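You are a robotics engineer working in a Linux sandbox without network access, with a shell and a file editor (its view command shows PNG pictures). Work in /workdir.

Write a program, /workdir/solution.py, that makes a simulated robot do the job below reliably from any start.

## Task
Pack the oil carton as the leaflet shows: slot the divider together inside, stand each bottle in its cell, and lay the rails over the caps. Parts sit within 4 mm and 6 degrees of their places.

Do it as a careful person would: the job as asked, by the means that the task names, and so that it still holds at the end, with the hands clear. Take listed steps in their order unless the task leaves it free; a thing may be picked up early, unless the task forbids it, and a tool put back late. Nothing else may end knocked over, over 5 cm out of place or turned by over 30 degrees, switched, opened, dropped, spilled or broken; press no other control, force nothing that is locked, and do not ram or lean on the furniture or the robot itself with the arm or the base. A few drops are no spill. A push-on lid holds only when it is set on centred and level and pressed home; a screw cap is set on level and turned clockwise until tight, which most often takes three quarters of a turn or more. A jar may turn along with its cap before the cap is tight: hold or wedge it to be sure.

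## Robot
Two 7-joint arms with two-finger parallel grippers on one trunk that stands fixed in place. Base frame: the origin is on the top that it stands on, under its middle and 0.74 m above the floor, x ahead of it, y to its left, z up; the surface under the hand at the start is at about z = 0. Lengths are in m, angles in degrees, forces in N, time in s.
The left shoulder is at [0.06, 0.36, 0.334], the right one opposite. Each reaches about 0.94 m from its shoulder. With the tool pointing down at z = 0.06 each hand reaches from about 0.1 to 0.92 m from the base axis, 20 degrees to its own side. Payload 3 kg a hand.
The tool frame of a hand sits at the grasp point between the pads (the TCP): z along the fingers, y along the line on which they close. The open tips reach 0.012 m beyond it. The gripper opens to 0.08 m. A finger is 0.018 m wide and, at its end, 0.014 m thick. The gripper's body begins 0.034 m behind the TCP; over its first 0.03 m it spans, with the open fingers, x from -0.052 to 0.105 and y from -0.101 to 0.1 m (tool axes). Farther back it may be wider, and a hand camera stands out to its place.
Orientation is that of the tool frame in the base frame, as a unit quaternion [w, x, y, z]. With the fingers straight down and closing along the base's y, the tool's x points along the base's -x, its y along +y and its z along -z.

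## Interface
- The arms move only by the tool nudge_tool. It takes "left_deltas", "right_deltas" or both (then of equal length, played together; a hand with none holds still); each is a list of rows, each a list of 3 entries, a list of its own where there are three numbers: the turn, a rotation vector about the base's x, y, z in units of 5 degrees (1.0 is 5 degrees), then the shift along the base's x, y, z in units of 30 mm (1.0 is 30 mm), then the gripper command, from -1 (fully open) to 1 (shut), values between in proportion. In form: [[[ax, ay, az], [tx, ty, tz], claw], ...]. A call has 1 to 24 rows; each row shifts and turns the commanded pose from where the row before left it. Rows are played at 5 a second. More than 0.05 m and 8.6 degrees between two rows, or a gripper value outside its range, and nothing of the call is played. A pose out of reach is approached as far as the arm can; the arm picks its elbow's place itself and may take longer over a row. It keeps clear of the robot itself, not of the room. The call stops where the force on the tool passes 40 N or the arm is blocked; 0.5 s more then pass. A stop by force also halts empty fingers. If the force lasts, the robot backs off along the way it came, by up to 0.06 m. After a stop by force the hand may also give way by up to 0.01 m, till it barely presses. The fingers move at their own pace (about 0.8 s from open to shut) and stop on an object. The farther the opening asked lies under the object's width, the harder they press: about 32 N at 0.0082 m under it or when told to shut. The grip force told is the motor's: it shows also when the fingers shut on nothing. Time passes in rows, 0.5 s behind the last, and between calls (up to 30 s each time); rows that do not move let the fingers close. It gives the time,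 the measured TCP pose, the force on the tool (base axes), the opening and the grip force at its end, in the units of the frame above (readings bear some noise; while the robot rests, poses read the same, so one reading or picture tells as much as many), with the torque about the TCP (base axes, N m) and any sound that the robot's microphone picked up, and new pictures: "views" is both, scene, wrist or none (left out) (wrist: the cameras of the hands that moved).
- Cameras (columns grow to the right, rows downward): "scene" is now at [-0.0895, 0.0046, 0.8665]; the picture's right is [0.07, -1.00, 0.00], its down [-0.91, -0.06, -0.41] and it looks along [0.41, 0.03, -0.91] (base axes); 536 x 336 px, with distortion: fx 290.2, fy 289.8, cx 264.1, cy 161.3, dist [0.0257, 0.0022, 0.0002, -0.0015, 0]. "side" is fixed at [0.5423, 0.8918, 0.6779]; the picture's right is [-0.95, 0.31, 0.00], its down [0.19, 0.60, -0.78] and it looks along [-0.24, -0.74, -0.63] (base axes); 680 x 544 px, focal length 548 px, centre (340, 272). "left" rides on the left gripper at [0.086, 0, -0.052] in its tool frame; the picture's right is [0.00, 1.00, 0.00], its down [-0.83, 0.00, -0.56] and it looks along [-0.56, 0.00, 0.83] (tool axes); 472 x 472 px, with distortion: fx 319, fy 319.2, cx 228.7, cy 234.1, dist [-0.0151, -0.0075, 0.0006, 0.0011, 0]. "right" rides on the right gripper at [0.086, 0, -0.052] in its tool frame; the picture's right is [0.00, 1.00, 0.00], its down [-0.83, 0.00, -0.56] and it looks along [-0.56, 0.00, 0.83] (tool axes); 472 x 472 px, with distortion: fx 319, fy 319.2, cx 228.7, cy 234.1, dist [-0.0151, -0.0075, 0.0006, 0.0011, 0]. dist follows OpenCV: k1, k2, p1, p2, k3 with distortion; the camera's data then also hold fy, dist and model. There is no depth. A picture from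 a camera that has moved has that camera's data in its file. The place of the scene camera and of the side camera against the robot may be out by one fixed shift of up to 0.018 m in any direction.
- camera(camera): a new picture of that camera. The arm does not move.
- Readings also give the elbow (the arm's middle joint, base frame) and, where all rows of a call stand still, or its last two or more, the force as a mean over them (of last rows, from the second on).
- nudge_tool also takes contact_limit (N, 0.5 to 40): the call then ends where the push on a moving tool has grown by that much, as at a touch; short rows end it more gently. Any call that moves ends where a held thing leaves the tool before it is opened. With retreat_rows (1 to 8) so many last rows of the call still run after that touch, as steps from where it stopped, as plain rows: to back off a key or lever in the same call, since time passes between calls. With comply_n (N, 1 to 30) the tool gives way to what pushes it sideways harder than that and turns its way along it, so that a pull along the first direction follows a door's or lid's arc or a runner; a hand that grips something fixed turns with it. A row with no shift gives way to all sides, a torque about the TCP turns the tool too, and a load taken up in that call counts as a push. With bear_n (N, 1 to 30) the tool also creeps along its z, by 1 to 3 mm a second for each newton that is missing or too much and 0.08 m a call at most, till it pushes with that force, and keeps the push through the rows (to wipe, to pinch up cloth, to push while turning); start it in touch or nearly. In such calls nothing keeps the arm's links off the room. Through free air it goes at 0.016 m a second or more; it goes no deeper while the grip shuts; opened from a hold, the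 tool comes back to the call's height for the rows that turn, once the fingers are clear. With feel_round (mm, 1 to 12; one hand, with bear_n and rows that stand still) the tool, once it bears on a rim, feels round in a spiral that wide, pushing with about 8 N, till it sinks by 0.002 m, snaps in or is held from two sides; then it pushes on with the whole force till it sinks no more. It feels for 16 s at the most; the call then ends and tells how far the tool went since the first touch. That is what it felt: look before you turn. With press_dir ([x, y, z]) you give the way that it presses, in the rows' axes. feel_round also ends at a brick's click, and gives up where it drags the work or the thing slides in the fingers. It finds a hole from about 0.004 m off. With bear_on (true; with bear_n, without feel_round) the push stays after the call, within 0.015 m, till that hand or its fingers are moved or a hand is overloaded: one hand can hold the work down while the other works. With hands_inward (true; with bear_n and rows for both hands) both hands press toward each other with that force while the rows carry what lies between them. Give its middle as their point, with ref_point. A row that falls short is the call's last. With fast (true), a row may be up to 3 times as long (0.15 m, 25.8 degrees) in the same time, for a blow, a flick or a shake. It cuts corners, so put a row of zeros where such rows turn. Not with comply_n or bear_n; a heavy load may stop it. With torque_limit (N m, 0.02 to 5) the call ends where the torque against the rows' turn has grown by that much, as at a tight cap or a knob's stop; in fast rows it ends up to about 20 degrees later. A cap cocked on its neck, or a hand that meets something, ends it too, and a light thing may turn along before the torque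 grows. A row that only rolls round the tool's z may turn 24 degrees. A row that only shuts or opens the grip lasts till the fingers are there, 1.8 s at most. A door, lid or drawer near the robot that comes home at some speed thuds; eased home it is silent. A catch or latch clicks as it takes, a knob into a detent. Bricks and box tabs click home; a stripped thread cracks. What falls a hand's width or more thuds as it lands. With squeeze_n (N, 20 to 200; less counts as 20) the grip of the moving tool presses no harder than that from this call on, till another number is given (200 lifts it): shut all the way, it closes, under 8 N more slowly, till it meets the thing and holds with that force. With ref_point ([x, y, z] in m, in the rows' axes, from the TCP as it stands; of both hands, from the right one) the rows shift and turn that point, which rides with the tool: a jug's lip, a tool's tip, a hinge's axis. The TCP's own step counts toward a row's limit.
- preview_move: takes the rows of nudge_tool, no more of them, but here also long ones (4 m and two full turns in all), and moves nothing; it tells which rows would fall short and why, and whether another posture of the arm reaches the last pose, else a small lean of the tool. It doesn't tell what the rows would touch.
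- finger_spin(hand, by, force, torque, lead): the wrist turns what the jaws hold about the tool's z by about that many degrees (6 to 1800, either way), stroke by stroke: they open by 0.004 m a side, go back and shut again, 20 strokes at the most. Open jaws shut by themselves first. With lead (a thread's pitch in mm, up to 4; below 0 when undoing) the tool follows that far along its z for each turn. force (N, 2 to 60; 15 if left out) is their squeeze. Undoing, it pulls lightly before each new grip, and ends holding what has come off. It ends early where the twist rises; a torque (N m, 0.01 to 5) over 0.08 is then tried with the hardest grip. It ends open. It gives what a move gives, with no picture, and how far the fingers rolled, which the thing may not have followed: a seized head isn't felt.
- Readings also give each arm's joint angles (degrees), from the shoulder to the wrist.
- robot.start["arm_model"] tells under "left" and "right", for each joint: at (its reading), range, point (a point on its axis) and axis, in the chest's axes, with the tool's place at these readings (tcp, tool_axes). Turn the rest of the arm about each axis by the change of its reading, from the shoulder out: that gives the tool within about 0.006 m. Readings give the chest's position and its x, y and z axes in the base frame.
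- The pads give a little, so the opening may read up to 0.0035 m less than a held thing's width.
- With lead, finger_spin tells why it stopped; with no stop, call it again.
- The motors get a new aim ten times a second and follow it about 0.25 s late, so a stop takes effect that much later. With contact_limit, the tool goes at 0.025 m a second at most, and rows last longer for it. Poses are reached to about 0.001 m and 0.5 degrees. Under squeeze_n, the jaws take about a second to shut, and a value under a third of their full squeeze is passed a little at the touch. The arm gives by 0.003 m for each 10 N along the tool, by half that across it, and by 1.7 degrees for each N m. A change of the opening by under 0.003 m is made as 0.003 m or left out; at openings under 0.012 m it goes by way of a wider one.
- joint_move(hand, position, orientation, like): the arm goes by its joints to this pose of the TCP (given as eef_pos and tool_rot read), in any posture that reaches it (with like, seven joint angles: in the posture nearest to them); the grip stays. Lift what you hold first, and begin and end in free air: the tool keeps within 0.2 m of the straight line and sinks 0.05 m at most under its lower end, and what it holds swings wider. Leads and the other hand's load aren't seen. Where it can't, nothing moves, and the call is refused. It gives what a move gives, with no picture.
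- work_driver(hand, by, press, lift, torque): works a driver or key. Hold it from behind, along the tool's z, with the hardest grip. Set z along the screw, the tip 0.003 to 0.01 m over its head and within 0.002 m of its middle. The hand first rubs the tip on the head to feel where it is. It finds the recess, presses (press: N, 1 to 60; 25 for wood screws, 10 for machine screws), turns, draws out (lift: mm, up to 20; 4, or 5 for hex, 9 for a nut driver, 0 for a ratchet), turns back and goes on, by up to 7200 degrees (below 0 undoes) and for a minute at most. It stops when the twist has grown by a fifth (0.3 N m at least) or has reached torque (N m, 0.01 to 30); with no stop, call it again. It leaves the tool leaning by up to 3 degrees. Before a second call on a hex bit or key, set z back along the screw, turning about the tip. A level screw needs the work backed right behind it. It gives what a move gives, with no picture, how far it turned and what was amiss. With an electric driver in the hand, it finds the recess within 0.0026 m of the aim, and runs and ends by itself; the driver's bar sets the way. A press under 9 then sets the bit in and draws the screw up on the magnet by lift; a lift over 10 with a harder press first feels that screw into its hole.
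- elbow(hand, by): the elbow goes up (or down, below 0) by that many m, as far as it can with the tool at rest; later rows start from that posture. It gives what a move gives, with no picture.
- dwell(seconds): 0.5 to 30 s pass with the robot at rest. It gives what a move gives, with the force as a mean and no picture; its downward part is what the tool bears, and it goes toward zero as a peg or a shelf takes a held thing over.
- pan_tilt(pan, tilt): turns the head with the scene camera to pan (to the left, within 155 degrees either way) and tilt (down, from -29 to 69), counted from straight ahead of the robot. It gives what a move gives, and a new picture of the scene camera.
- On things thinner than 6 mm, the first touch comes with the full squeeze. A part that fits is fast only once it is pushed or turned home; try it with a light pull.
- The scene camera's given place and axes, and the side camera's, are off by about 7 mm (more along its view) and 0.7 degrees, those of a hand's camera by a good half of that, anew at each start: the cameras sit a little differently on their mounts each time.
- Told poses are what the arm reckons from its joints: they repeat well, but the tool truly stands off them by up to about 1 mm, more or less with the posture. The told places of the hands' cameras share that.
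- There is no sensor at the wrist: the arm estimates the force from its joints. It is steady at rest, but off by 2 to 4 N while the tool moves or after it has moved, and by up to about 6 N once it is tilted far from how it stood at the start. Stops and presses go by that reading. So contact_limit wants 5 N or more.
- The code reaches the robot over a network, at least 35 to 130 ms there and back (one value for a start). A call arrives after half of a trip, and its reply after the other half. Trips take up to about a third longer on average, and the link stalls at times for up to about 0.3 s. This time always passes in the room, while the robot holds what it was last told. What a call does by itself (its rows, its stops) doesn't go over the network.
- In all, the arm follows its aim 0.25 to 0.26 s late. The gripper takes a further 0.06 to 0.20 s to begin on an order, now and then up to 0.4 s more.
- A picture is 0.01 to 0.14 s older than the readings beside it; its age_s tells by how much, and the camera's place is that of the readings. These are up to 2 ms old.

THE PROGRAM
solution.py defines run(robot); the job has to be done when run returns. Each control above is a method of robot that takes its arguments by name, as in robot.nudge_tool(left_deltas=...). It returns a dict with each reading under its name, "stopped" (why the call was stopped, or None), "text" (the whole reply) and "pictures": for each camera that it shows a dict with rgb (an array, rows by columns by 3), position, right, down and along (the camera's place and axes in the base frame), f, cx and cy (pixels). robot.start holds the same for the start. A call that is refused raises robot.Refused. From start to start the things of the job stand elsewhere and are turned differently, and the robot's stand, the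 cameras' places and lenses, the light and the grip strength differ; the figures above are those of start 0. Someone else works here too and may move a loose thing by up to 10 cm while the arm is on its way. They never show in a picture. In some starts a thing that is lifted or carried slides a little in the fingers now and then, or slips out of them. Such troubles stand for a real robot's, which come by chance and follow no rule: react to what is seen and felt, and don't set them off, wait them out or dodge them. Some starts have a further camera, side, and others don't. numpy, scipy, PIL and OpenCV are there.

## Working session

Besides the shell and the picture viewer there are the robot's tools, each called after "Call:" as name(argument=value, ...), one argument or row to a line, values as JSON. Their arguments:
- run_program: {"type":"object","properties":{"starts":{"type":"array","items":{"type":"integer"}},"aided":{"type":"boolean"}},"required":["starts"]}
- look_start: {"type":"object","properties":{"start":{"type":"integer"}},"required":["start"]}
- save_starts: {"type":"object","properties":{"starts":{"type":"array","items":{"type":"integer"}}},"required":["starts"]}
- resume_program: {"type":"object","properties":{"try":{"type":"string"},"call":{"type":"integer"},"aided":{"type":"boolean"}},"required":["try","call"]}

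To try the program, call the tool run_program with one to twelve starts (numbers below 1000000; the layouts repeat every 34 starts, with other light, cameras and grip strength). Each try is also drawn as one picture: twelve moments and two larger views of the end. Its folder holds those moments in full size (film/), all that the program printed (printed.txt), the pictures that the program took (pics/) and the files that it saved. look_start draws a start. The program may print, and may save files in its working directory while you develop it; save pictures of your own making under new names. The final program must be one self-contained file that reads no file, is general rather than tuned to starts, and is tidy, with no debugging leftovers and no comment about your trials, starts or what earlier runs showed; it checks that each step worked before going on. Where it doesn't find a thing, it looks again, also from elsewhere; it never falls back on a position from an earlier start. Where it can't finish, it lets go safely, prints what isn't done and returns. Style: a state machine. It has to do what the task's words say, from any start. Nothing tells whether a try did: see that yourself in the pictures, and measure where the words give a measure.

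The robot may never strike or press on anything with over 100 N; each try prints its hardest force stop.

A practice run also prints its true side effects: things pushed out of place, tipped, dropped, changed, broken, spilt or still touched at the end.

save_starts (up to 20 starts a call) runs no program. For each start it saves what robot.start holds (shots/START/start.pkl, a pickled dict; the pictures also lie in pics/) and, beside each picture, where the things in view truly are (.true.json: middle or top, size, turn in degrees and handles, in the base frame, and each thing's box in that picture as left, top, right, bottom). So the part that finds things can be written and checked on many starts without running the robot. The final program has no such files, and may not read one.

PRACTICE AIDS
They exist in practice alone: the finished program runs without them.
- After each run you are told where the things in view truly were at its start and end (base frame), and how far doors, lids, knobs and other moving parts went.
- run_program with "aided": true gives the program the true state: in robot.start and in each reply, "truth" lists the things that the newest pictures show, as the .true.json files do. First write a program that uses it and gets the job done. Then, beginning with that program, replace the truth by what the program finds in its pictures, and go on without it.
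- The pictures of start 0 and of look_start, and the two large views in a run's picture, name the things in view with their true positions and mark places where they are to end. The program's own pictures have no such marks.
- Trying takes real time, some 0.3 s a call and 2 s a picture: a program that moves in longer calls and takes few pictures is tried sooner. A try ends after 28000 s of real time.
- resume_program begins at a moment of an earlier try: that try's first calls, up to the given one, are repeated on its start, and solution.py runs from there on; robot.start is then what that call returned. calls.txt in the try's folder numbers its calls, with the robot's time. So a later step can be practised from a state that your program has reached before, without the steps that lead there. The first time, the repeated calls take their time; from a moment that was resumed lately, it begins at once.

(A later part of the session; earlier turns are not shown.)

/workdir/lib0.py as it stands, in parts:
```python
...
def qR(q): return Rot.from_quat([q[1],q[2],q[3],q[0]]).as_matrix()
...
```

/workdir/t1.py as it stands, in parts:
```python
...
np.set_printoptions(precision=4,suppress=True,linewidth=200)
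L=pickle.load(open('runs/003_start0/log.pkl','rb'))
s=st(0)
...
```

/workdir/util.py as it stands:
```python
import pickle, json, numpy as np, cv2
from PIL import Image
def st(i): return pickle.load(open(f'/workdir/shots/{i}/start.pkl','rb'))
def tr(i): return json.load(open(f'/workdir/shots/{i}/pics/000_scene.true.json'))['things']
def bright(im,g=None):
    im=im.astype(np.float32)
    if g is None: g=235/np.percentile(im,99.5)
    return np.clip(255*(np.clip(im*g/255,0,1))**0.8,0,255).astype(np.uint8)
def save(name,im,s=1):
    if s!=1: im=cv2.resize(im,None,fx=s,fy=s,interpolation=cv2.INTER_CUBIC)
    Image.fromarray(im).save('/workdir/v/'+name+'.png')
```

```bash
cd /workdir; ls runs; cat runs/*_start2/printed.txt | cut -c1-700
```

```text
003_start0
004_start2
004_start8
left t 1.0 err [-0.6  0.2 -1. ] [-0.   -0.11 -0.  ] F [-0.1, -0.8, -0.9] op 0.08 0.0 q [23.4, -3.1, 8.1, 109.2, 0.3, 73.7, 31.3]
right t 2.1 err [-0.4  0.1  0.2] [ 0.11 -0.23 -0.  ] F [-3.1, 2.7, 1.0] op 0.08 0.1 q [3.1, -30.2, 4.3, 135.4, 2.3, 74.6, 6.2]
left jm dt 2.6 None err [-0.3  0.4 -0.5] [0.11 0.   0.  ] q [-34. -38. -10. 136.  -6.  81. -41.] 0.0 [-32.9, -38.3, -10.8, 136.4, -6.8, 81.4, -40.5] F [1.7, 0.1, 0.9]
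right jm dt 2.6 None err [0.9 0.1 0.3] [0.   0.23 0.11] q [-34. -38. -10. 136.  -6.  81. -41.] 0.0 [-32.8, -38.0, -10.8, 136.0, -6.8, 81.7, -40.4] F [-1.6, 2.2, 1.2]
time: 7.3
left_eef_pos: [0.3001, 0.6201, 0.4496]
left_tool_rot: [0.0, 0.0, 1.0, 0.002]
left_ft_force: [0.2, 0.9, 0.9]
left_ft_torque: [-0.07, -0.03, -0.03]
left_opening: 0.08
left_grasp_force: 0.0
left_joint angles: [-32.9, -38.3, -10.7, 136.3, -6.8, 81.4, -40.4]
left_elbow: [-0.059, 0.3009, 0.6321]
right_eef_pos: [0.3009, -0.6199, 0.4503]
right_tool_rot: [-0.002, -0.001, 1.0, 0.0]
right_ft_force: [-1.6, 2.2, 1.2]
right_ft_torque: [-0.2, -0.23, -0.06]
right_opening: 0.08
right_grasp_force: 0.1
right_joint angles: [-32.8, -38.0, -10.8, 136.0, -6.8, 81.7, -40.4]
right_elbow: [-0.058, -0.3021, 0.6331]
chest position: [0.0001, 0.0, 0.3339]
chest axes: [[1.0, -0.0001, 0.0], [0.0001, 1.0, 0.0], [0.0, 0.0, 1.0]]
head pan, tilt: [9.6, 66.4]
left jm dt 3.2 None err [-0.3 -0.3  0.2] [ 0.   -0.23  0.11] q [ 48. -17.  13. 155.   6.  42.  56.] 0.0 [47.1, -17.5, 13.9, 155.3, 6.0, 41.8, 55.9] F [0.2, 0.4, 1.0]
left jm dt 1.4 None err [-0.3 -0.5 -0.3] [ 0.07 -0.08 -0.25] q [ 38. -10.  10. 138.  18.  67.  39.] 0.0 [37.8, -10.2, 10.4, 137.9, 17.8, 67.0, 38.4] F [-0.8, 1.6, -1.3]
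left jm dt 1.9 None err [-0.1 -0.   0. ] [-0.08  0.18 -0.14] q [ 41.  -6.  12. 141.  -0.  60.  -6.] 0.0 [41.1, -5.9, 12.5, 140.6, -0.3, 60.1, -6.6] F [0.2, -0.9, 1.9]
left jm dt 2.1 None err [-0.3 -0.2 -0. ] [ 0.08 -0.02 -0.12] q [ 40. -11.  13. 149.  -9.  47. -61.] 0.0 [43.1, -11.0, 9.8, 148.4, -10.3, 46.7, -60.1] F [-0.2, -1.9, 1.5]
left jm dt 2.0 None err [-0.2 -0.3  0.1] [0.14 0.23 0.03] q [  40.  -11.   13.  151.  -11.   36. -109.] 0.0 [40.0, -10.9, 12.3, 150.4, -11.0, 36.2, -109.1] F [0.6, -0.1, 0.5]
left jm dt 2.9 None err [-0.2 -0.  -0.4] [ 0.13 -0.03 -0.18] q [ 50.  11.  13. 120. -17.  80. -19.] 0.0 [51.4, 11.5, 11.5, 120.3, -17.1, 80.2, -18.9] F [0.1, -0.4, 1.6]
left jm dt 1.6 None err [-0.2 -0.3 -0.3] [-0.13 -0.13 -0.03] q [ 37.  16.  11. 118.   7.  78.  15.] 0.0 [36.2, 16.2, 11.6, 118.5, 7.1, 78.1, 14.8] F [0.1, 0.0, 0.1]
left jm dt 2.4 None err [-0.   0.3 -0.5] [0.05 0.15 0.02] q [ 43. -11.  11. 149.  18.  42.  81.] 0.0 [39.9, -10.9, 14.5, 149.2, 19.2, 42.6, 79.9] F [0.4, -0.9, -0.7]
left jm dt 1.1 None err [ 0.1 -0.2 -0.3] [-0.01  0.11 -0.36] q [ 44.  -6.  13. 153.   3.  33.  65.] 0.0 [40.0, -6.3, 16.9, 153.3, 3.6, 32.9, 63.5] F [-1.3, -0.1, 1.7]
{'stopped': None, 'text': 'left hand would fall short: row 2 (row 2: the arm would meet the other arm; short by 0.559 m and 0.0 degrees; no clear posture reaches the last pose from here)', 'left hand would fall short': 'row 2 (row 2: the arm would meet the other arm; short by 0.559 m and 0.0 degrees; no clear posture reaches the last pose from here)', 'truth': [{'name': 'oil carton', 'centre': [0.314, 0.02, 0.038], 'size': [0.213, 0.152, 0.076], 'yaw': -90.0, 'tilt': 0, 'foot_top_z': [0.0, 0.076]}, {'name': 'short strip', 'centre': [0.417, 0.164, 0.039], 'size': [0.144, 0.003, 0.062], 'yaw': 179.0, 'tilt': 0, 'foot_top_z':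 [0.008, 0.07]}, {'name': 'short strip', 'centre': [0.418, 0.199, 0.03
left jm dt 3.4 None err [-0.2  0.2  0.1] [0.   0.   0.34] q [-28. -16.  -8. 149.  -3.  47. -33.] 0.0 [-27.2, -16.1, -8.1, 149.3, -3.1, 46.7, -32.7] F [2.7, -0.6, 1.7]
30.2 0.08 [0.4001, 0.5999, 0.25] [0.0, -0.003, 1.0, 0.0]
31.6 0.06 [0.4, 0.5999, 0.25] [0.0, 0.001, 1.0, 0.0]
33.1 0.04 [0.4, 0.5999, 0.2499] [0.0, 0.001, 1.0, 0.0]
34.3 0.02 [0.4, 0.5999, 0.2499] [0.0, 0.001, 1.0, 0.0]
35.7 0.0 [0.4, 0.6, 0.2498] [0.0, 0.001, 1.0, 0.0]
37.3 0.08 [0.4, 0.6, 0.2497] [0.0, 0.001, 1.0, 0.0]
left jm dt 1.7 None err [-0.1 -0.3  0.2] [ 0.11 -0.23  0.  ] q [-34. -38. -10. 136.  -6.  81. -41.] 0.0 [-32.8, -38.4, -10.9, 136.3, -6.8, 81.4, -40.4] F [0.3, 1.2, -0.6]
right jm dt 3.1 None err [ 0.3  0.3 -0.2] [-0.11 -0.11 -0.23] q [ 49. -11.  14. 149.   4.  42.  60.] 0.0 [46.9, -11.2, 16.4, 148.9, 4.4, 41.9, 59.8] F [-1.3, 2.2, 2.9]
right jm dt 2.1 None err [-0.1  0.5 -0.4] [ 0.02 -0.19  0.11] q [ 40.  -5.  11. 133.  18.  66.  42.] 0.0 [43.5, -5.1, 8.0, 132.6, 17.6, 66.2, 42.2] F [-2.4, 0.9, 3.7]
right jm dt 1.9 None err [ 0.1 -0.3 -0.1] [ 0.06  0.16 -0.12] q [ 43.  -1.  13. 134.  -1.  61.  -3.] 0.0 [45.5, -0.6, 10.8, 134.4, -0.7, 61.2, -3.1] F [-0.7, 3.2, 2.8]
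right jm dt 2.1 None err [-0.   0.5  0.5] [0.08 0.02 0.03] q [ 43.  -6.  13. 142. -10.  48. -57.] 0.0 [45.5, -5.7, 10.4, 142.4, -10.7, 47.9, -56.8] F [-1.6, 1.3, 1.4]
right jm dt 1.9 None err [-0.4  0.2  0.1] [0.19 0.2  0.11] q [  42.   -6.   13.  144.  -13.   37. -105.] 0.0 [47.0, -5.5, 8.2, 144.5, -13.3, 37.4, -104.6] F [-2.3, 1.4, 1.8]
right jm dt 2.9 None err [-0.6 -0.3  0.2] [0.05 0.26 0.01] q [ 53.  17.  12. 112. -17.  83. -17.] 0.0 [54.5, 17.0, 10.6, 112.3, -16.4, 83.1, -17.9] F [-2.4, 1.1, 2.8]
right jm dt 1.7 None err [-0.9  0.2  0.1] [-0.07 -0.07 -0.15] q [ 39.  21.  11. 112.   8.  80.  18.] 0.0 [40.3, 20.7, 10.4, 111.6, 8.1, 80.1, 17.6] F [-1.2, 2.6, 1.0]
right jm dt 2.3 None err [-0.6 -0.2 -0.1] [0.03 0.   0.07] q [ 45.  -6.  13. 144.  17.  42.  85.] 0.0 [46.0, -5.6, 11.3, 143.6, 16.7, 41.8, 84.7] F [-2.2, 0.2, 0.7]
right jm dt 1.2 None err [0.1 0.  0. ] [0.25 0.21 0.24] q [ 46.  -1.  14. 147.   0.  34.  69.] 0.0 [46.2, -1.1, 13.0, 147.2, 0.9, 33.7, 68.3] F [-1.2, 1.3, 0.2]
{'stopped': None, 'text': 'right hand would fall short: row 2 (row 2: the arm would meet the other arm; short by 0.589 m and 0.0 degrees; no clear posture reaches the last pose from here)', 'right hand would fall short': 'row 2 (row 2: the arm would meet the other arm; short by 0.589 m and 0.0 degrees; no clear posture reaches the last pose from here)', 'truth': [{'name': 'oil carton', 'centre': [0.314, 0.02, 0.038], 'size': [0.213, 0.152, 0.076], 'yaw': -90.0, 'tilt': 0, 'foot_top_z': [0.0, 0.076]}, {'name': 'short strip', 'centre': [0.417, 0.164, 0.039], 'size': [0.144, 0.003, 0.062], 'yaw': 179.0, 'tilt': 0, 'foot_top_z': [0.008, 0.07]}, {'name': 'short strip', 'centre': [0.418, 0.199, 0.
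right jm dt 3.5 None err [-0.3 -0.5  0.1] [-0.23  0.   -0.11] q [-28. -16.  -8. 149.  -3.  47. -33.] 0.0 [-27.1, -16.2, -8.3, 149.4, -3.3, 46.6, -32.6] F [-1.2, 3.3, 1.7]
62.6 0.08 [0.3999, -0.6002, 0.25] [0.0, 0.001, 1.0, -0.002]
64.1 0.06 [0.3999, -0.6002, 0.25] [0.0, 0.001, 1.0, -0.002]
65.3 0.04 [0.3999, -0.6002, 0.2499] [0.0, 0.001, 1.0, -0.002]
66.7 0.02 [0.3999, -0.6002, 0.2499] [0.0, 0.001, 1.0, -0.002]
67.9 0.0 [0.3999, -0.6003, 0.2499] [0.0, 0.001, 1.0, -0.002]
69.7 0.08 [0.3999, -0.6003, 0.2498] [0.0, 0.001, 1.0, -0.002]
right jm dt 1.8 None err [-0.3  0.2  0.4] [0.   0.   0.11] q [-34. -38. -10. 136.  -6.  81. -41.] 0.0 [-32.8, -38.3, -10.9, 136.2, -6.8, 81.6, -40.4] F [1.1, 0.5, 3.8]
41.894365310668945
```

```bash
cd /workdir; python3 -c "
from util import *
L=pickle.load(open('runs/004_start2/log.pkl','rb'))
ims=[bright(r['pictures'][h]['rgb']) for n,h,r,l in L]
save('a',np.vstack([np.hstack(ims[k*5:k*5+5]) for k in range(3)]),0.8)
L8=pickle.load(open('runs/004_start8/log.pkl','rb'))
f=lambda L,i:bright(L[i][2]['pictures'][L[i][1]]['rgb'])[310:440]
save('b',np.vstack([f(L,9),f(L,11),f(L,13),f(L8,24)]),3.5)
"
```

```text
(no output)
```

View /workdir/v/a.png

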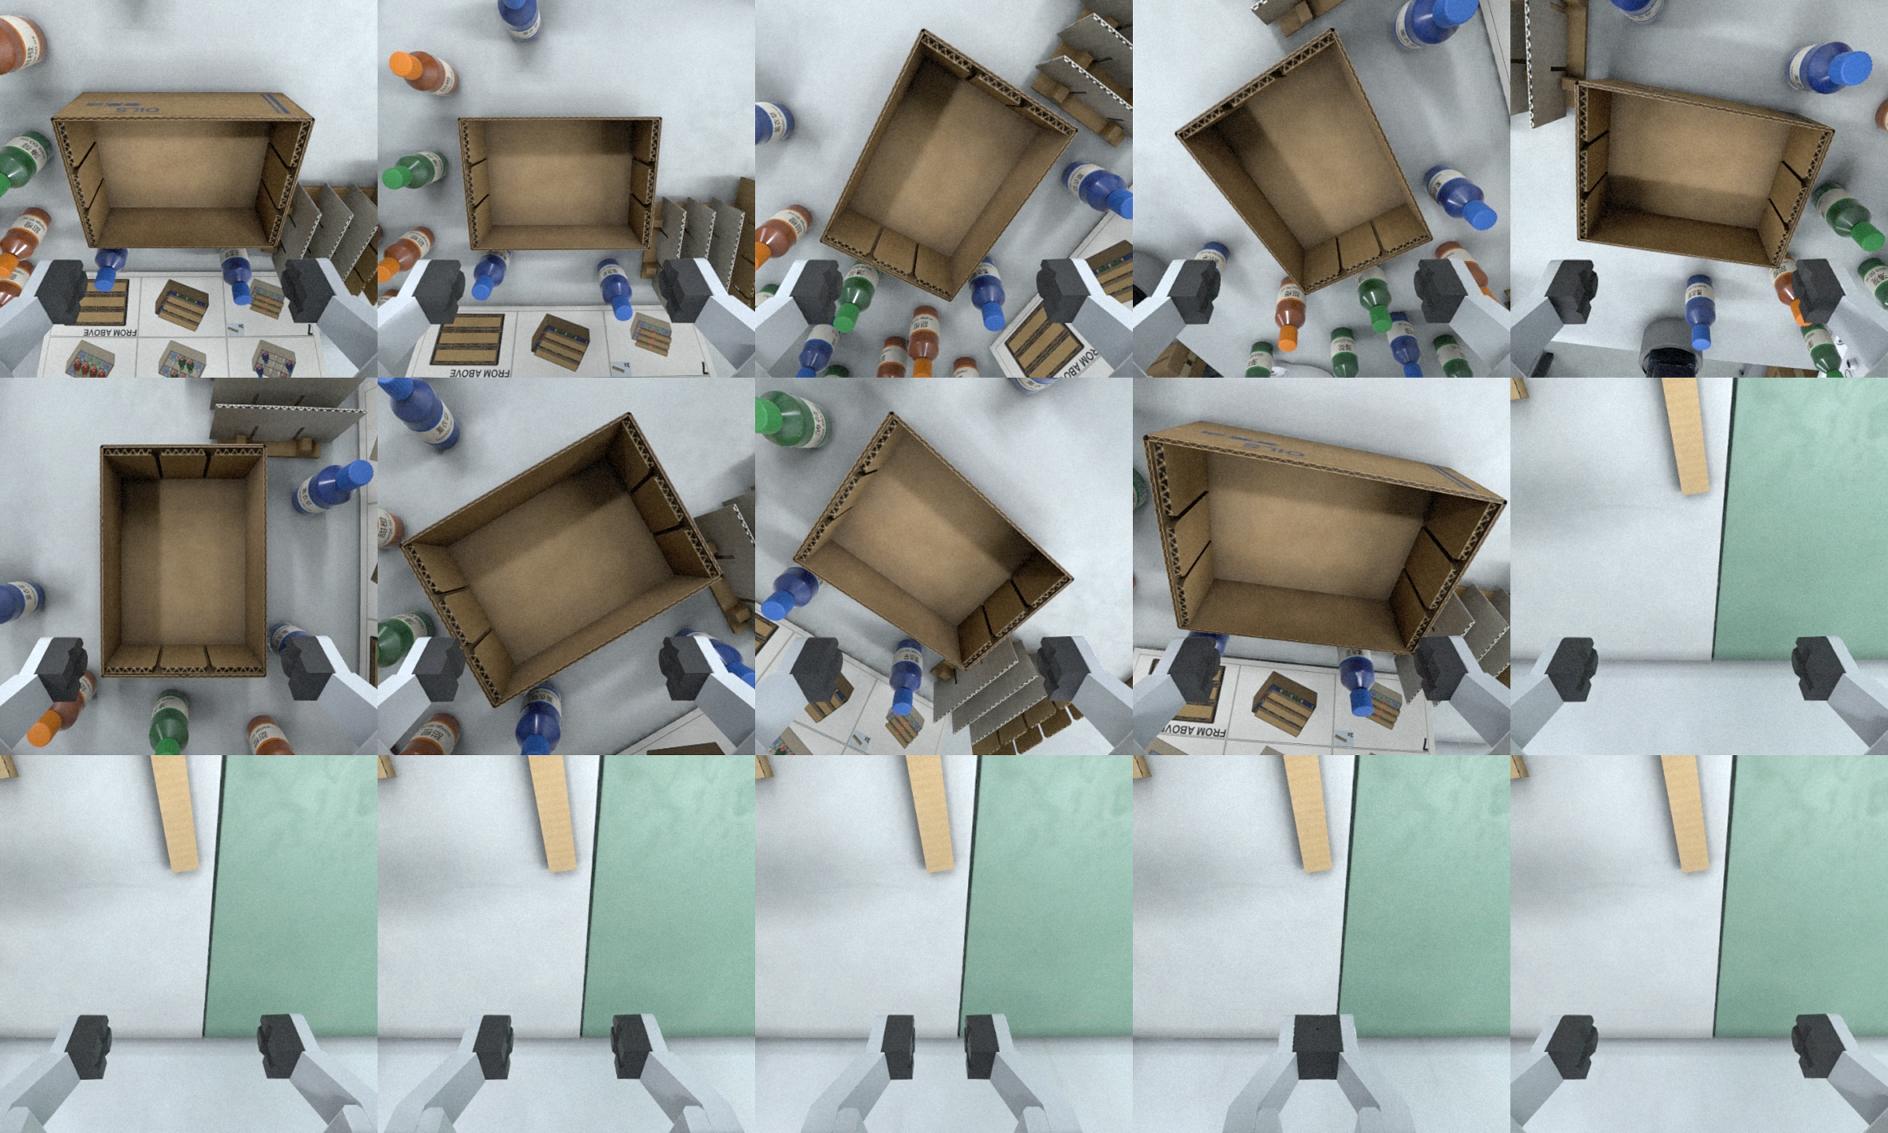

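View /workdir/v/b.png

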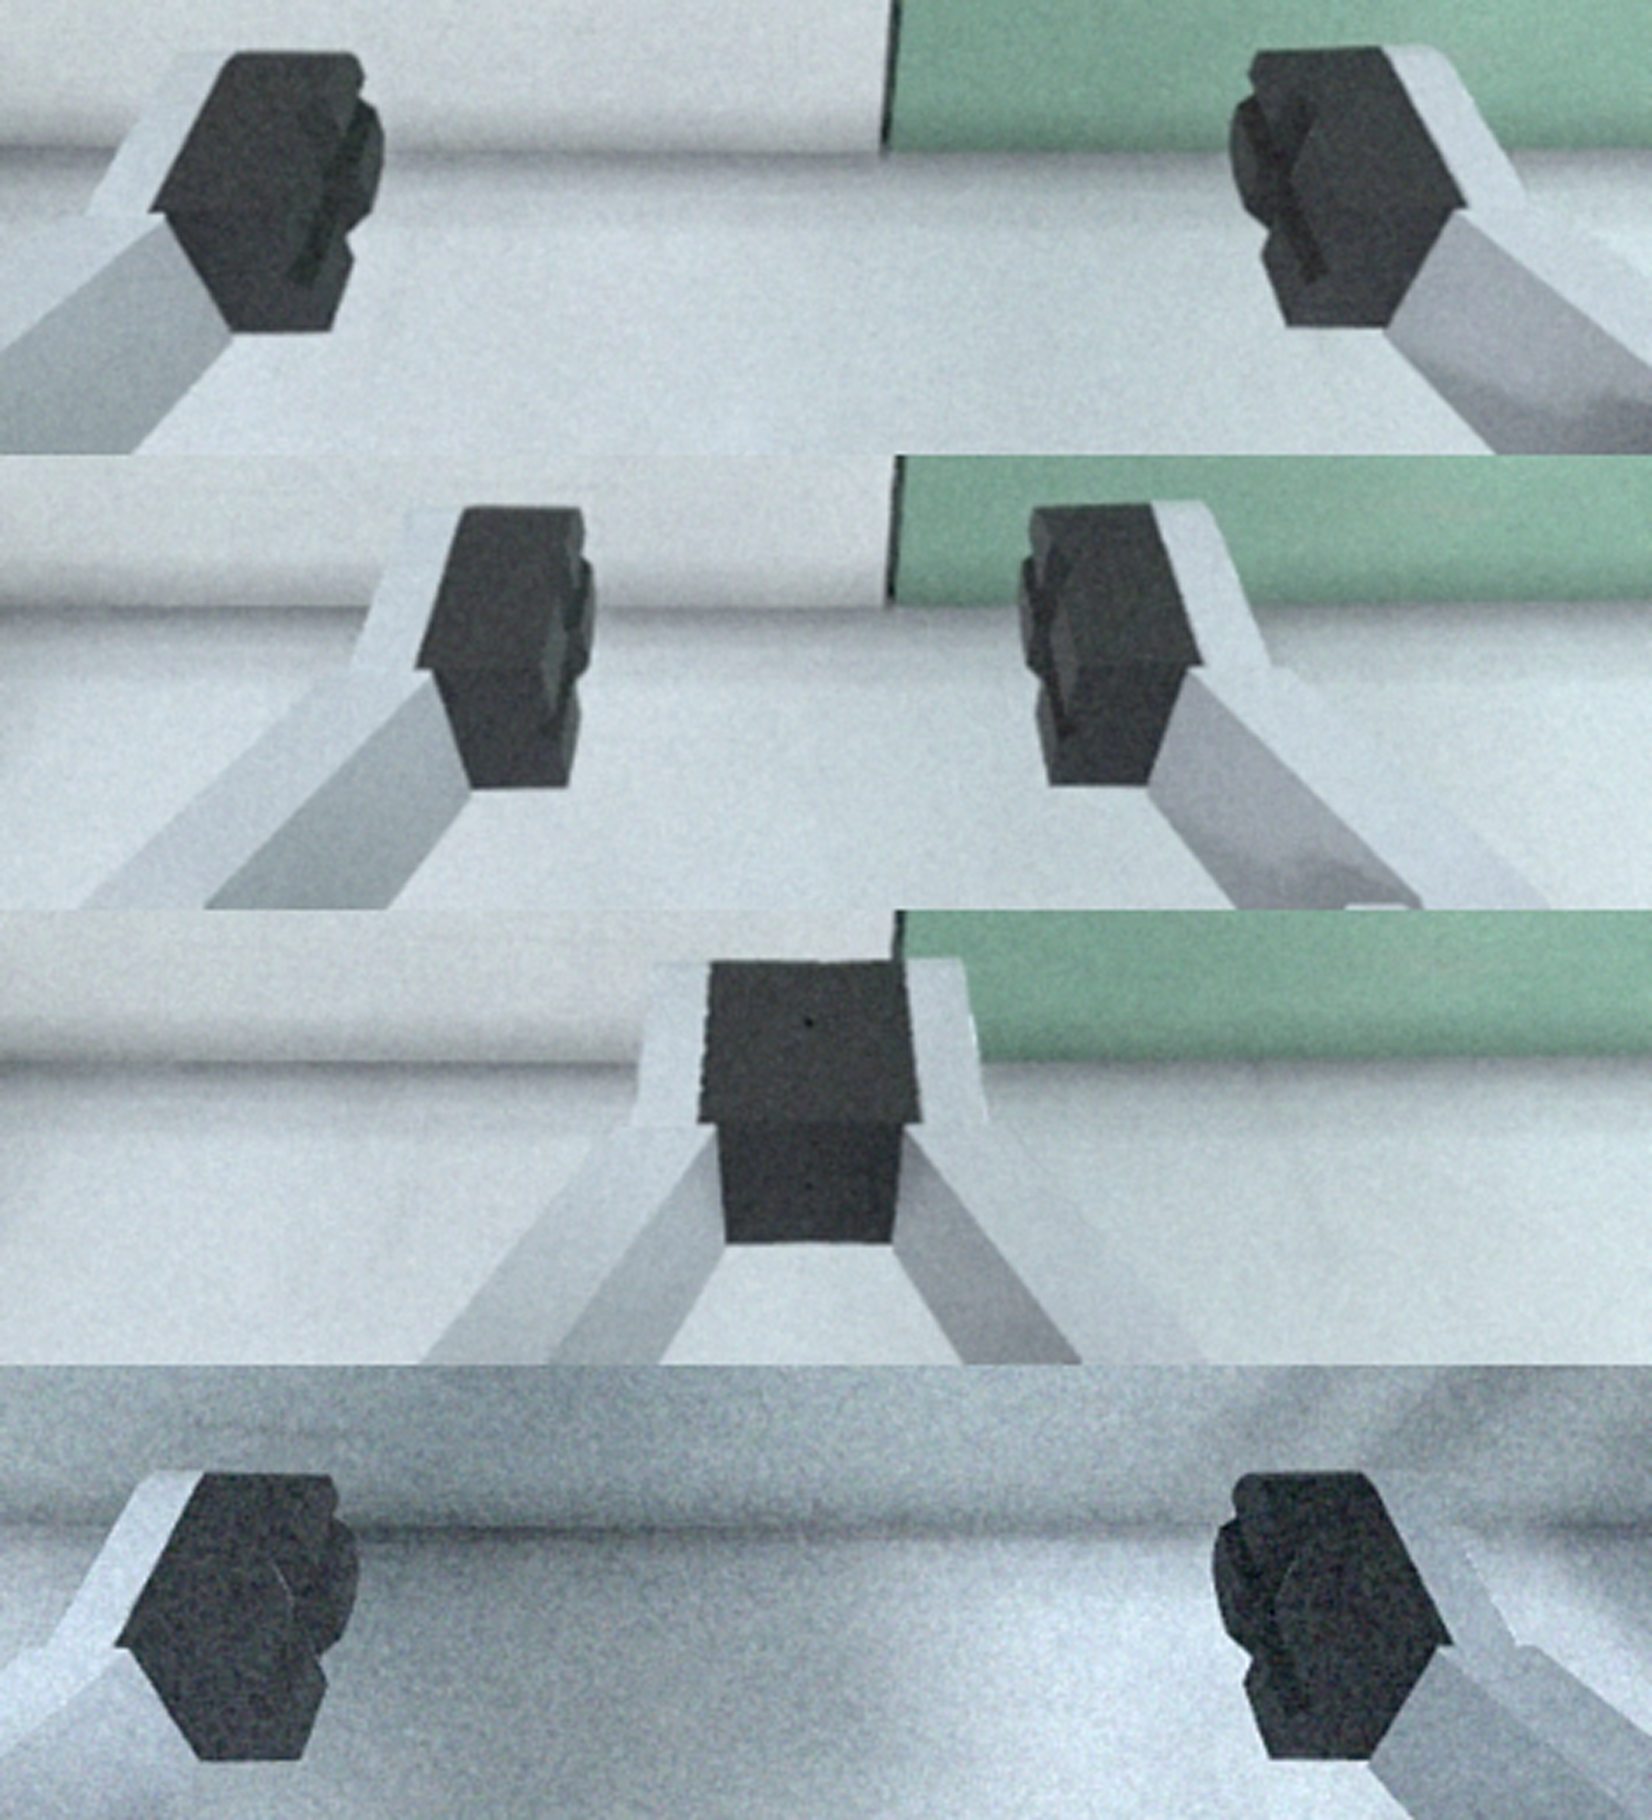

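```bash
cd /workdir; cat > cal1.py <<'E'
from util import *
from lib0 import *
from scipy.optimize import least_squares
from scipy.ndimage import map_coordinates, gaussian_filter1d
np.set_printoptions(precision=2,suppress=True,linewidth=200)
a=np.radians(34.25)
C0=np.array([[0,1,0],[-np.cos(a),0,-np.sin(a)],[-np.sin(a),0,np.cos(a)]]).T
def proj(P,Rc,tc,pic):
    X=(P-tc)@Rc; x=X[...,0]/X[...,2]; y=X[...,1]/X[...,2]; k1,k2,p1,p2,k3=pic['dist']; r=x*x+y*y; d=1+r*(k1+r*k2)
    return np.stack([pic['f']*(x*d+2*p1*x*y+p2*(r+2*x*x))+pic['cx'],pic['fy']*(y*d+p1*(r+2*y*y)+2*p2*x*y)+pic['cy']],-1)
def campose(v,he,mode):
    if mode=='tcp': R,p=v['R'],v['p']
    else:
        P=v['pic']; R=np.c_[P['right'],P['down'],P['along']]@C0.T; p=P['position']-R@[0.0864,0,-0.052]
    return R@Rot.from_rotvec(np.radians(he[3:])).as_matrix()@C0, p+R@(np.array([0.0864,0,-0.052])+he[:3]/1000)
def carton_pts(u,c):
    ca,sa=np.cos(np.radians(c[2])),np.sin(np.radians(c[2]))
    q=u*np.array([c[3]/2,c[4]/2,c[5]])/1000
    return np.stack([c[0]/1000+ca*q[...,0]-sa*q[...,1],c[1]/1000+sa*q[...,0]+ca*q[...,1],q[...,2]],-1)
def sil(c,cam):
    ca,sa=np.cos(np.radians(c[2])),np.sin(np.radians(c[2])); d=cam[:2]-c[:2]/1000
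    l=np.array([ca*d[0]+sa*d[1],-sa*d[0]+ca*d[1]])
    cs=np.array([[1,1],[-1,1],[-1,-1],[1,-1]]); ns=np.array([[0,1],[-1,0],[0,-1],[1,0]]); out=[]
    vis=[l@n>abs(n@c[3:5]/2000) for n in ns]
    for i in range(4):
        if vis[i]: continue
        A,Bp=cs[i],cs[(i+1)%4]
        t=np.linspace(.04,.96,40)[:,None]
        out.append(np.c_[A+(Bp-A)*t,np.ones(40)])
    return out
def search(img,uv,n,r):
    s=np.arange(-r-2,r+2.01,.5); t=np.c_[-n[:,1],n[:,0]]
    pr=0
    for k in (-2,-1,0,1,2):
        q=uv[:,None]+s[None,:,None]*n[:,None]+k*t[:,None]
        pr=pr+map_coordinates(img,[q[...,1],q[...,0]],order=1,mode='nearest')/5
    g=gaussian_filter1d(pr,1.2,axis=1,order=1)[:,3:-3]; s=s[3:-3]
    i=np.clip(g.argmax(1),1,len(s)-2); j=np.arange(len(i)); y0,y1,y2=g[j,i-1],g[j,i],g[j,i+1]
    return s[i]+.5*np.clip(.5*(y0-y2)/np.minimum(y0-2*y1+y2,-1e-6),-1,1),y1*2
def views(run,h):
    L=pickle.load(open(run+'/log.pkl','rb'))
    return [dict(n=n,pic=r['pictures'][h],p=np.array(l[h+'_eef_pos']),R=qR(l[h+'_tool_rot']),op=l[h+'_opening'],q=l[h+'_joint angles']) for n,hh,r,l in L if hh==h]
def measure(v,Rc,tc,c,r):
    U=[];Q=[];N=[]
    img=v['pic']['rgb'][...,2].astype(float)
    mid=proj(carton_pts(np.array([0,0,1.]),c),Rc,tc,v['pic'])
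    for u in sil(c,tc):
        uv=proj(carton_pts(u,c),Rc,tc,v['pic']); t=np.gradient(uv,axis=0); n=np.c_[t[:,1],-t[:,0]]/np.linalg.norm(t,axis=1)[:,None]
        n*=np.sign(((uv-mid)*n).sum(1))[:,None]
        d,g=search(img,uv,n,r)
        ok=(uv.min(1)>5)&(uv.max(1)<466)&(g>6)&~((uv[:,1]>315)&((uv[:,0]<120)|(uv[:,0]>340)))
        U.append(u[ok]);Q.append((uv+d[:,None]*n)[ok]);N.append(n[ok])
    return np.vstack(U),np.vstack(Q),np.vstack(N)
def calib(V,c0,mode,free=(0,1,2,3,4,5)):
    x=np.r_[np.zeros(6),c0]; idx=list(range(6))+[6+i for i in free]
    for r in (14,6,3,2):
        M=[measure(v,*campose(v,x[:6],mode),x[6:],r) for v in V]
        def res(y,split=False):
            z=x.copy(); z[idx]=y
            o=[((proj(carton_pts(U,z[6:]),*campose(v,z[:6],mode),v['pic'])-Q)*N).sum(1) for v,(U,Q,N) in zip(V,M)]
            return o if split else np.concatenate(o)
        x[idx]=least_squares(res,x[idx],loss='cauchy',f_scale=r/4).x
    return x,res(x[idx],True),M
if __name__=='__main__':
  for run in ('runs/004_start2','runs/004_start8'):
    for h in ('left','right'):
        V=[v for v in views(run,h) if v['n'][0]=='c']
        for mode in ('tcp','cam'):
            x,rs,M=calib(V,np.array([314,20,-90,213,152,76.]),mode)
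            print(run,h,mode,x,np.array([1.48*np.median(abs(r)) for r in rs]))
            out=[]
            for v,(U,Q,N) in zip(V,M):
                f=lambda y:((proj(carton_pts(U,np.r_[x[6:9]+y,x[9:]]),*campose(v,x[:6],mode),v['pic'])-Q)*N).sum(1)
                s=least_squares(f,np.zeros(3),loss='cauchy',f_scale=.5); out.append(np.r_[s.x,1.48*np.median(abs(s.fun))])
            print('   per-view sd',np.std(out,axis=0),np.mean(out,axis=0)[3])
E
python3 cal1.py
```

```text
runs/004_start2 left tcp [ -1.48  -0.99  -1.57  -0.59  -0.32   0.26 314.27  19.83 -90.58 212.43 151.4   76.82] [0.25 0.2  0.34 0.3  0.19 0.27 0.31 0.31 0.24]
   per-view sd [0.27 0.11 0.07 0.04] 0.15496938408876768
runs/004_start2 left cam [ -0.94  -1.    -1.82  -0.58  -0.44   0.16 315.61  19.8  -90.53 212.53 151.48  77.61] [0.58 0.15 0.23 0.12 0.18 0.19 0.24 0.31 0.19]
   per-view sd [0.12 0.13 0.06 0.05] 0.16325900073944818
runs/004_start2 right tcp [  2.72   0.94  -4.08  -0.22  -0.01  -0.1  313.44  20.32 -89.92 212.34 151.48  77.  ] [0.23 0.24 0.34 0.43 0.14 0.45 0.28 0.29 0.21]
   per-view sd [0.18 0.1  0.05 0.01] 0.14810032004026655
runs/004_start2 right cam [  2.29   0.77  -3.84  -0.18   0.04  -0.28 313.69  21.15 -89.79 212.55 151.61  75.87] [0.37 0.19 0.21 0.28 0.15 0.21 0.22 0.17 0.33]
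   per-view sd [0.09 0.12 0.05 0.03] 0.15643483452202686
runs/004_start8 left tcp [  1.03  -2.31   1.35   0.06  -0.22   0.09 313.9   18.64 -90.15 209.35 151.44  75.27] [0.36 0.43 0.32 0.17 0.11 0.26 0.17 0.36 0.19]
   per-view sd [0.38 0.08 0.05 0.06] 0.17222672473025286
runs/004_start8 left cam [  0.31  -2.59   0.82   0.3   -0.12  -0.44 313.64  18.12 -89.52 208.55 150.74  76.71] [0.42 0.2  0.2  0.23 0.2  0.3  0.23 0.62 0.33]
   per-view sd [0.23 0.06 0.04 0.09] 0.23478605847619383
runs/004_start8 right tcp [ -0.16   1.1    2.74  -0.31   0.09   0.   314.24  18.45 -90.17 208.21 150.51  75.74] [0.22 0.22 0.42 0.47 0.42 0.2  0.3  0.19 0.19]
   per-view sd [0.11 0.16 0.07 0.06] 0.16757631651736066
runs/004_start8 right cam [  1.5    0.69   1.53  -0.28  -0.11  -0.18 315.24  17.96 -89.93 209.85 151.75  75.41] [0.47 0.17 0.28 0.37 0.16 0.14 0.25 0.18 0.16]
   per-view sd [0.21 0.07 0.03 0.05] 0.18409542437258675
```

```bash
cd /workdir; cat > cal2.py <<'E'
from cal1 import *
def pad_pts(m,op,sg):
    a1,zt,zb,a2,w1,w2,e,w1t,a1b=m/1000; h=op/2
    segs=[((a1,h+.002,zt),(a1,h+w1-.002,zt),10),((a1,h+w1t,zt),(a1b,h+w1,zb),14),((a1b,h+w2,zb),(a2,h+w2,zb),10),((a2,h+w2,zb),(a2,h+.001,zb),10),((a2,h+e,zb),(a2,h+e,zb+.007),5)]
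    out=[]
    for A,Bp,n in segs:
        t=np.linspace(.15,.85,n)[:,None]; P=np.array(A)+(np.array(Bp)-A)*t; out.append(P*[1,sg,1])
    return out
def camtool(he): return Rot.from_rotvec(np.radians(he[3:])).as_matrix()@C0, np.array([0.0864,0,-0.052])+he[:3]/1000
def pmeasure(v,he,m,r):
    img=v['pic']['rgb'][...,1].astype(float); Q=[];N=[];OK=[]
    for sg in (1,-1):
        mid=proj(np.array([0.005,sg*(v['op']/2+.003),0]),*camtool(he),v['pic'])
        for k,P in enumerate(pad_pts(m,v['op'],sg)):
            uv=proj(P,*camtool(he),v['pic']); t=np.gradient(uv,axis=0); n=np.c_[t[:,1],-t[:,0]]/np.linalg.norm(t,axis=1)[:,None]
            n*=np.sign(((uv-mid)*n).sum(1))[:,None]
            d,g=search(img,uv,n,r); Q.append(uv+d[:,None]*n); N.append(n); OK.append((g>4)&((k<4)|(v['op']>.03)))
    return np.vstack(Q),np.vstack(N),np.concatenate(OK)
def pres(v,he,m,M):
    P=np.vstack(pad_pts(m,v['op'],1)+pad_pts(m,v['op'],-1)); Q,N,ok=M
    return (((proj(P,*camtool(he),v['pic'])-Q)*N).sum(1))[ok]
if __name__=='__main__':
    S=[]
    for run in ('runs/004_start2','runs/004_start8'):
        for h in ('left','right'):
            V=views(run,h); Vc=[v for v in V if v['n'][0]=='c']; Vg=[v for v in V if v['n'][0]=='g']
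            x,rs,M=calib(Vc,np.array([314,20,-90,212.5,151.6,76.]),'tcp',free=(0,1,2))
            print(x); S.append([Vc,Vg,x,M])
    m=np.array([8.7,9,-9,-8.7,8.5,7.5,0,8.5,8.7])
    for r in (8,4,2,2):
        PM=[[pmeasure(v,s[2][:6],m,r) for v in s[1]] for s in S]
        def res(y,split=False):
            mm=y[:9].copy(); mm[8]=mm[0]; o=[]
            for k,s in enumerate(S):
                x=np.r_[y[9+9*k:18+9*k],s[2][9:]]
                o.append(np.concatenate([pres(v,x[:6],mm,M) for v,M in zip(s[1],PM[k])]))
                o.append(np.concatenate([((proj(carton_pts(U,x[6:]),*campose(v,x[:6],'tcp'),v['pic'])-Q)*N).sum(1) for v,(U,Q,N) in zip(s[0],s[3])]))
            return o if split else np.concatenate(o)
        y=least_squares(res,np.r_[m,np.concatenate([s[2][:9] for s in S])],loss='cauchy',f_scale=r/4).x
        m=y[:9]; m[8]=m[0]
        for k,s in enumerate(S): s[2][:9]=y[9+9*k:18+9*k]
        print(m,np.array([1.48*np.median(abs(r)) for r in res(y,True)]))
    for s in S: print(s[2])
    ims=[]
    for s in S[::3]:
        v=s[1][0]; im=cv2.resize(bright(v['pic']['rgb']),None,fx=4,fy=4,interpolation=cv2.INTER_CUBIC)
        for p in proj(np.vstack(pad_pts(m,v['op'],1)+pad_pts(m,v['op'],-1)),*camtool(s[2][:6]),v['pic']): cv2.circle(im,tuple(np.int32(p*4+1.5+.5)),1,(255,0,0),-1)
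        ims.append(im[1250:1750])
    save('a',np.vstack(ims),.7)
E
python3 cal2.py
```

```text
[ -1.48  -0.82  -0.8   -0.54  -0.36   0.24 314.26  19.86 -90.54 212.5  151.6   76.  ]
[  2.36   0.79  -3.33  -0.21   0.03  -0.18 313.37  20.29 -89.86 212.5  151.6   76.  ]
[  3.46  -2.59  -1.64  -0.05  -0.27   0.14 314.7   18.65 -90.22 212.5  151.6   76.  ]
[  3.01   1.05  -0.74  -0.37  -0.05   0.07 315.16  18.45 -90.22 212.5  151.6   76.  ]
[11.15  7.2  -8.21 -5.05  8.41  6.99 -0.92  8.43 11.15] [1.53 0.49 1.53 0.62 0.59 1.23 0.6  1.2 ]
[ 9.25  9.18 -6.39 -7.13  9.23  7.74 -0.45  9.21  9.25] [0.36 0.48 0.36 0.44 0.39 1.08 0.33 0.47]
[ 8.91  9.59 -5.97 -7.61  9.34  7.89 -0.33  9.33  8.91] [0.23 0.41 0.25 0.37 0.27 1.08 0.27 0.47]
[ 8.88  9.6  -5.93 -7.68  9.36  7.92 -0.31  9.34  8.88] [0.21 0.41 0.25 0.37 0.26 1.08 0.26 0.47]
[ -1.72  -1.02  -1.48  -0.39  -0.24  -0.1  314.3   19.86 -90.17 212.5  151.6   76.  ]
[  2.19   0.83  -3.8   -0.25   0.11  -0.09 313.38  20.25 -89.98 212.5  151.6   76.  ]
[  1.36  -1.56   0.15   0.41   0.01   0.29 312.96  18.56 -90.2  212.5  151.6   76.  ]
[  1.32   1.07   1.83  -0.25  -0.07  -0.1  314.22  19.86 -90.04 212.5  151.6   76.  ]
```

View /workdir/v/a.png

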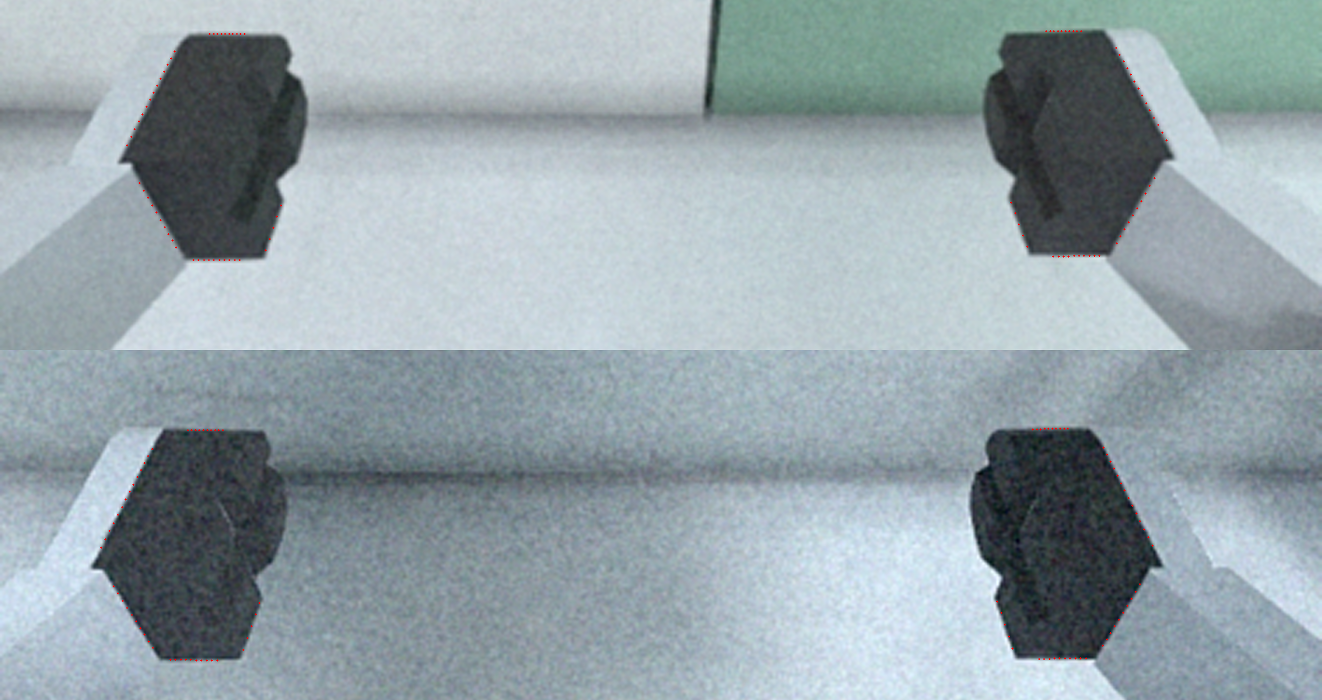

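```bash
cd /workdir; cat > cal3.py <<'E'
from cal2 import *
m=np.array([ 8.88,9.6,-5.93,-7.68,9.36,7.92,-0.31,9.34,8.88])
V={v['n']:v for v in views('runs/003_start0','left')}
Vc=[V[k] for k in('carton_top','carton_top2','carton_end')]; Vg=[V['rails'],V['rails2']]
x=np.r_[np.zeros(6),316,0,-84,212.5,151.6,76]
for r in (14,8,4,2,2):
    M=[measure(v,*campose(v,x[:6],'tcp'),x[6:],r) for v in Vc]; PM=[pmeasure(v,x[:6],m,r) for v in Vg]
    def res(y):
        z=np.r_[y,x[9:]]
        return np.concatenate([pres(v,z[:6],m,a) for v,a in zip(Vg,PM)]+[((proj(carton_pts(U,z[6:]),*campose(v,z[:6],'tcp'),v['pic'])-Q)*N).sum(1) for v,(U,Q,N) in zip(Vc,M)])
    s=least_squares(res,x[:9],loss='cauchy',f_scale=r/4); x[:9]=s.x
print(x,1.48*np.median(abs(s.fun)))
def rect(v,he,o,ex,ey,xr,yr,S=8,lab=10):
    X,Y=np.meshgrid(np.arange(xr[0],xr[1],1/S),np.arange(yr[1],yr[0],-1/S))
    P=np.array(o)+(X[...,None]*ex+Y[...,None]*ey)/1000
    uv=proj(P,*campose(v,he,'tcp'),v['pic']).astype(np.float32)
    im=cv2.remap(bright(v['pic']['rgb'],3.2),uv[...,0],uv[...,1],cv2.INTER_CUBIC)
    for a in range(int(np.ceil(xr[0])),int(xr[1])):
        px=int((a-xr[0])*S)
        if a%lab==0: cv2.putText(im,str(a),(px-8,32),0,.45,(255,0,0),1)
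        cv2.line(im,(px,0),(px,18 if a%10==0 else 12 if a%5==0 else 6),(255,0,0),1)
        if a%10==0:
            for b in range(int(np.ceil(yr[0]/10))*10,int(yr[1]),10): cv2.circle(im,(px,int((yr[1]-b)*S)),1,(255,0,0),-1)
    for b in range(int(np.ceil(yr[0])),int(yr[1])):
        py=int((yr[1]-b)*S)
        if b%lab==0: cv2.putText(im,str(b),(20,py+4),0,.45,(255,0,0),1)
        cv2.line(im,(0,py),(18 if b%10==0 else 12 if b%5==0 else 6,py),(255,0,0),1)
    return im
def ax(d): return np.array([np.cos(np.radians(d)),np.sin(np.radians(d)),0])
Z=np.array([0,0,1.])
if __name__=='__main__':
    c=np.r_[x[6:8]/1000,0]; ex=ax(x[8]); ey=ax(x[8]+90)
    a=rect(V['carton_end'],x[:6],c+ex*0.0985,ey,Z,(-110,110),(-5,85))
    b=rect(V['carton_top2'],x[:6],c+Z*0.076,ex,ey,(-110,110),(-5,80))
    b2=rect(V['rack_side2'],x[:6],c+Z*0.076,-ey,ex,(-110,110),(-115,-85))
    save('a',np.vstack([a,b,b2]))
    a=rect(V['rack_side'],x[:6],np.array([0.341,0.316,0])+ax(102)*.0015,ax(12),Z,(-110,110),(-5,80))
    b=rect(V['rack_side2'],x[:6],np.array([0.37,0.179,0])-ax(102)*.0015,ax(12),Z,(-110,110),(-5,80))
    save('b',np.vstack([a,b]))
E
python3 cal3.py
```

```text
[  0.94   2.11  -0.77   0.16  -0.26   0.06 314.97   0.69 -84.09 212.5  151.6   76.  ] 0.19783026293566178
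```

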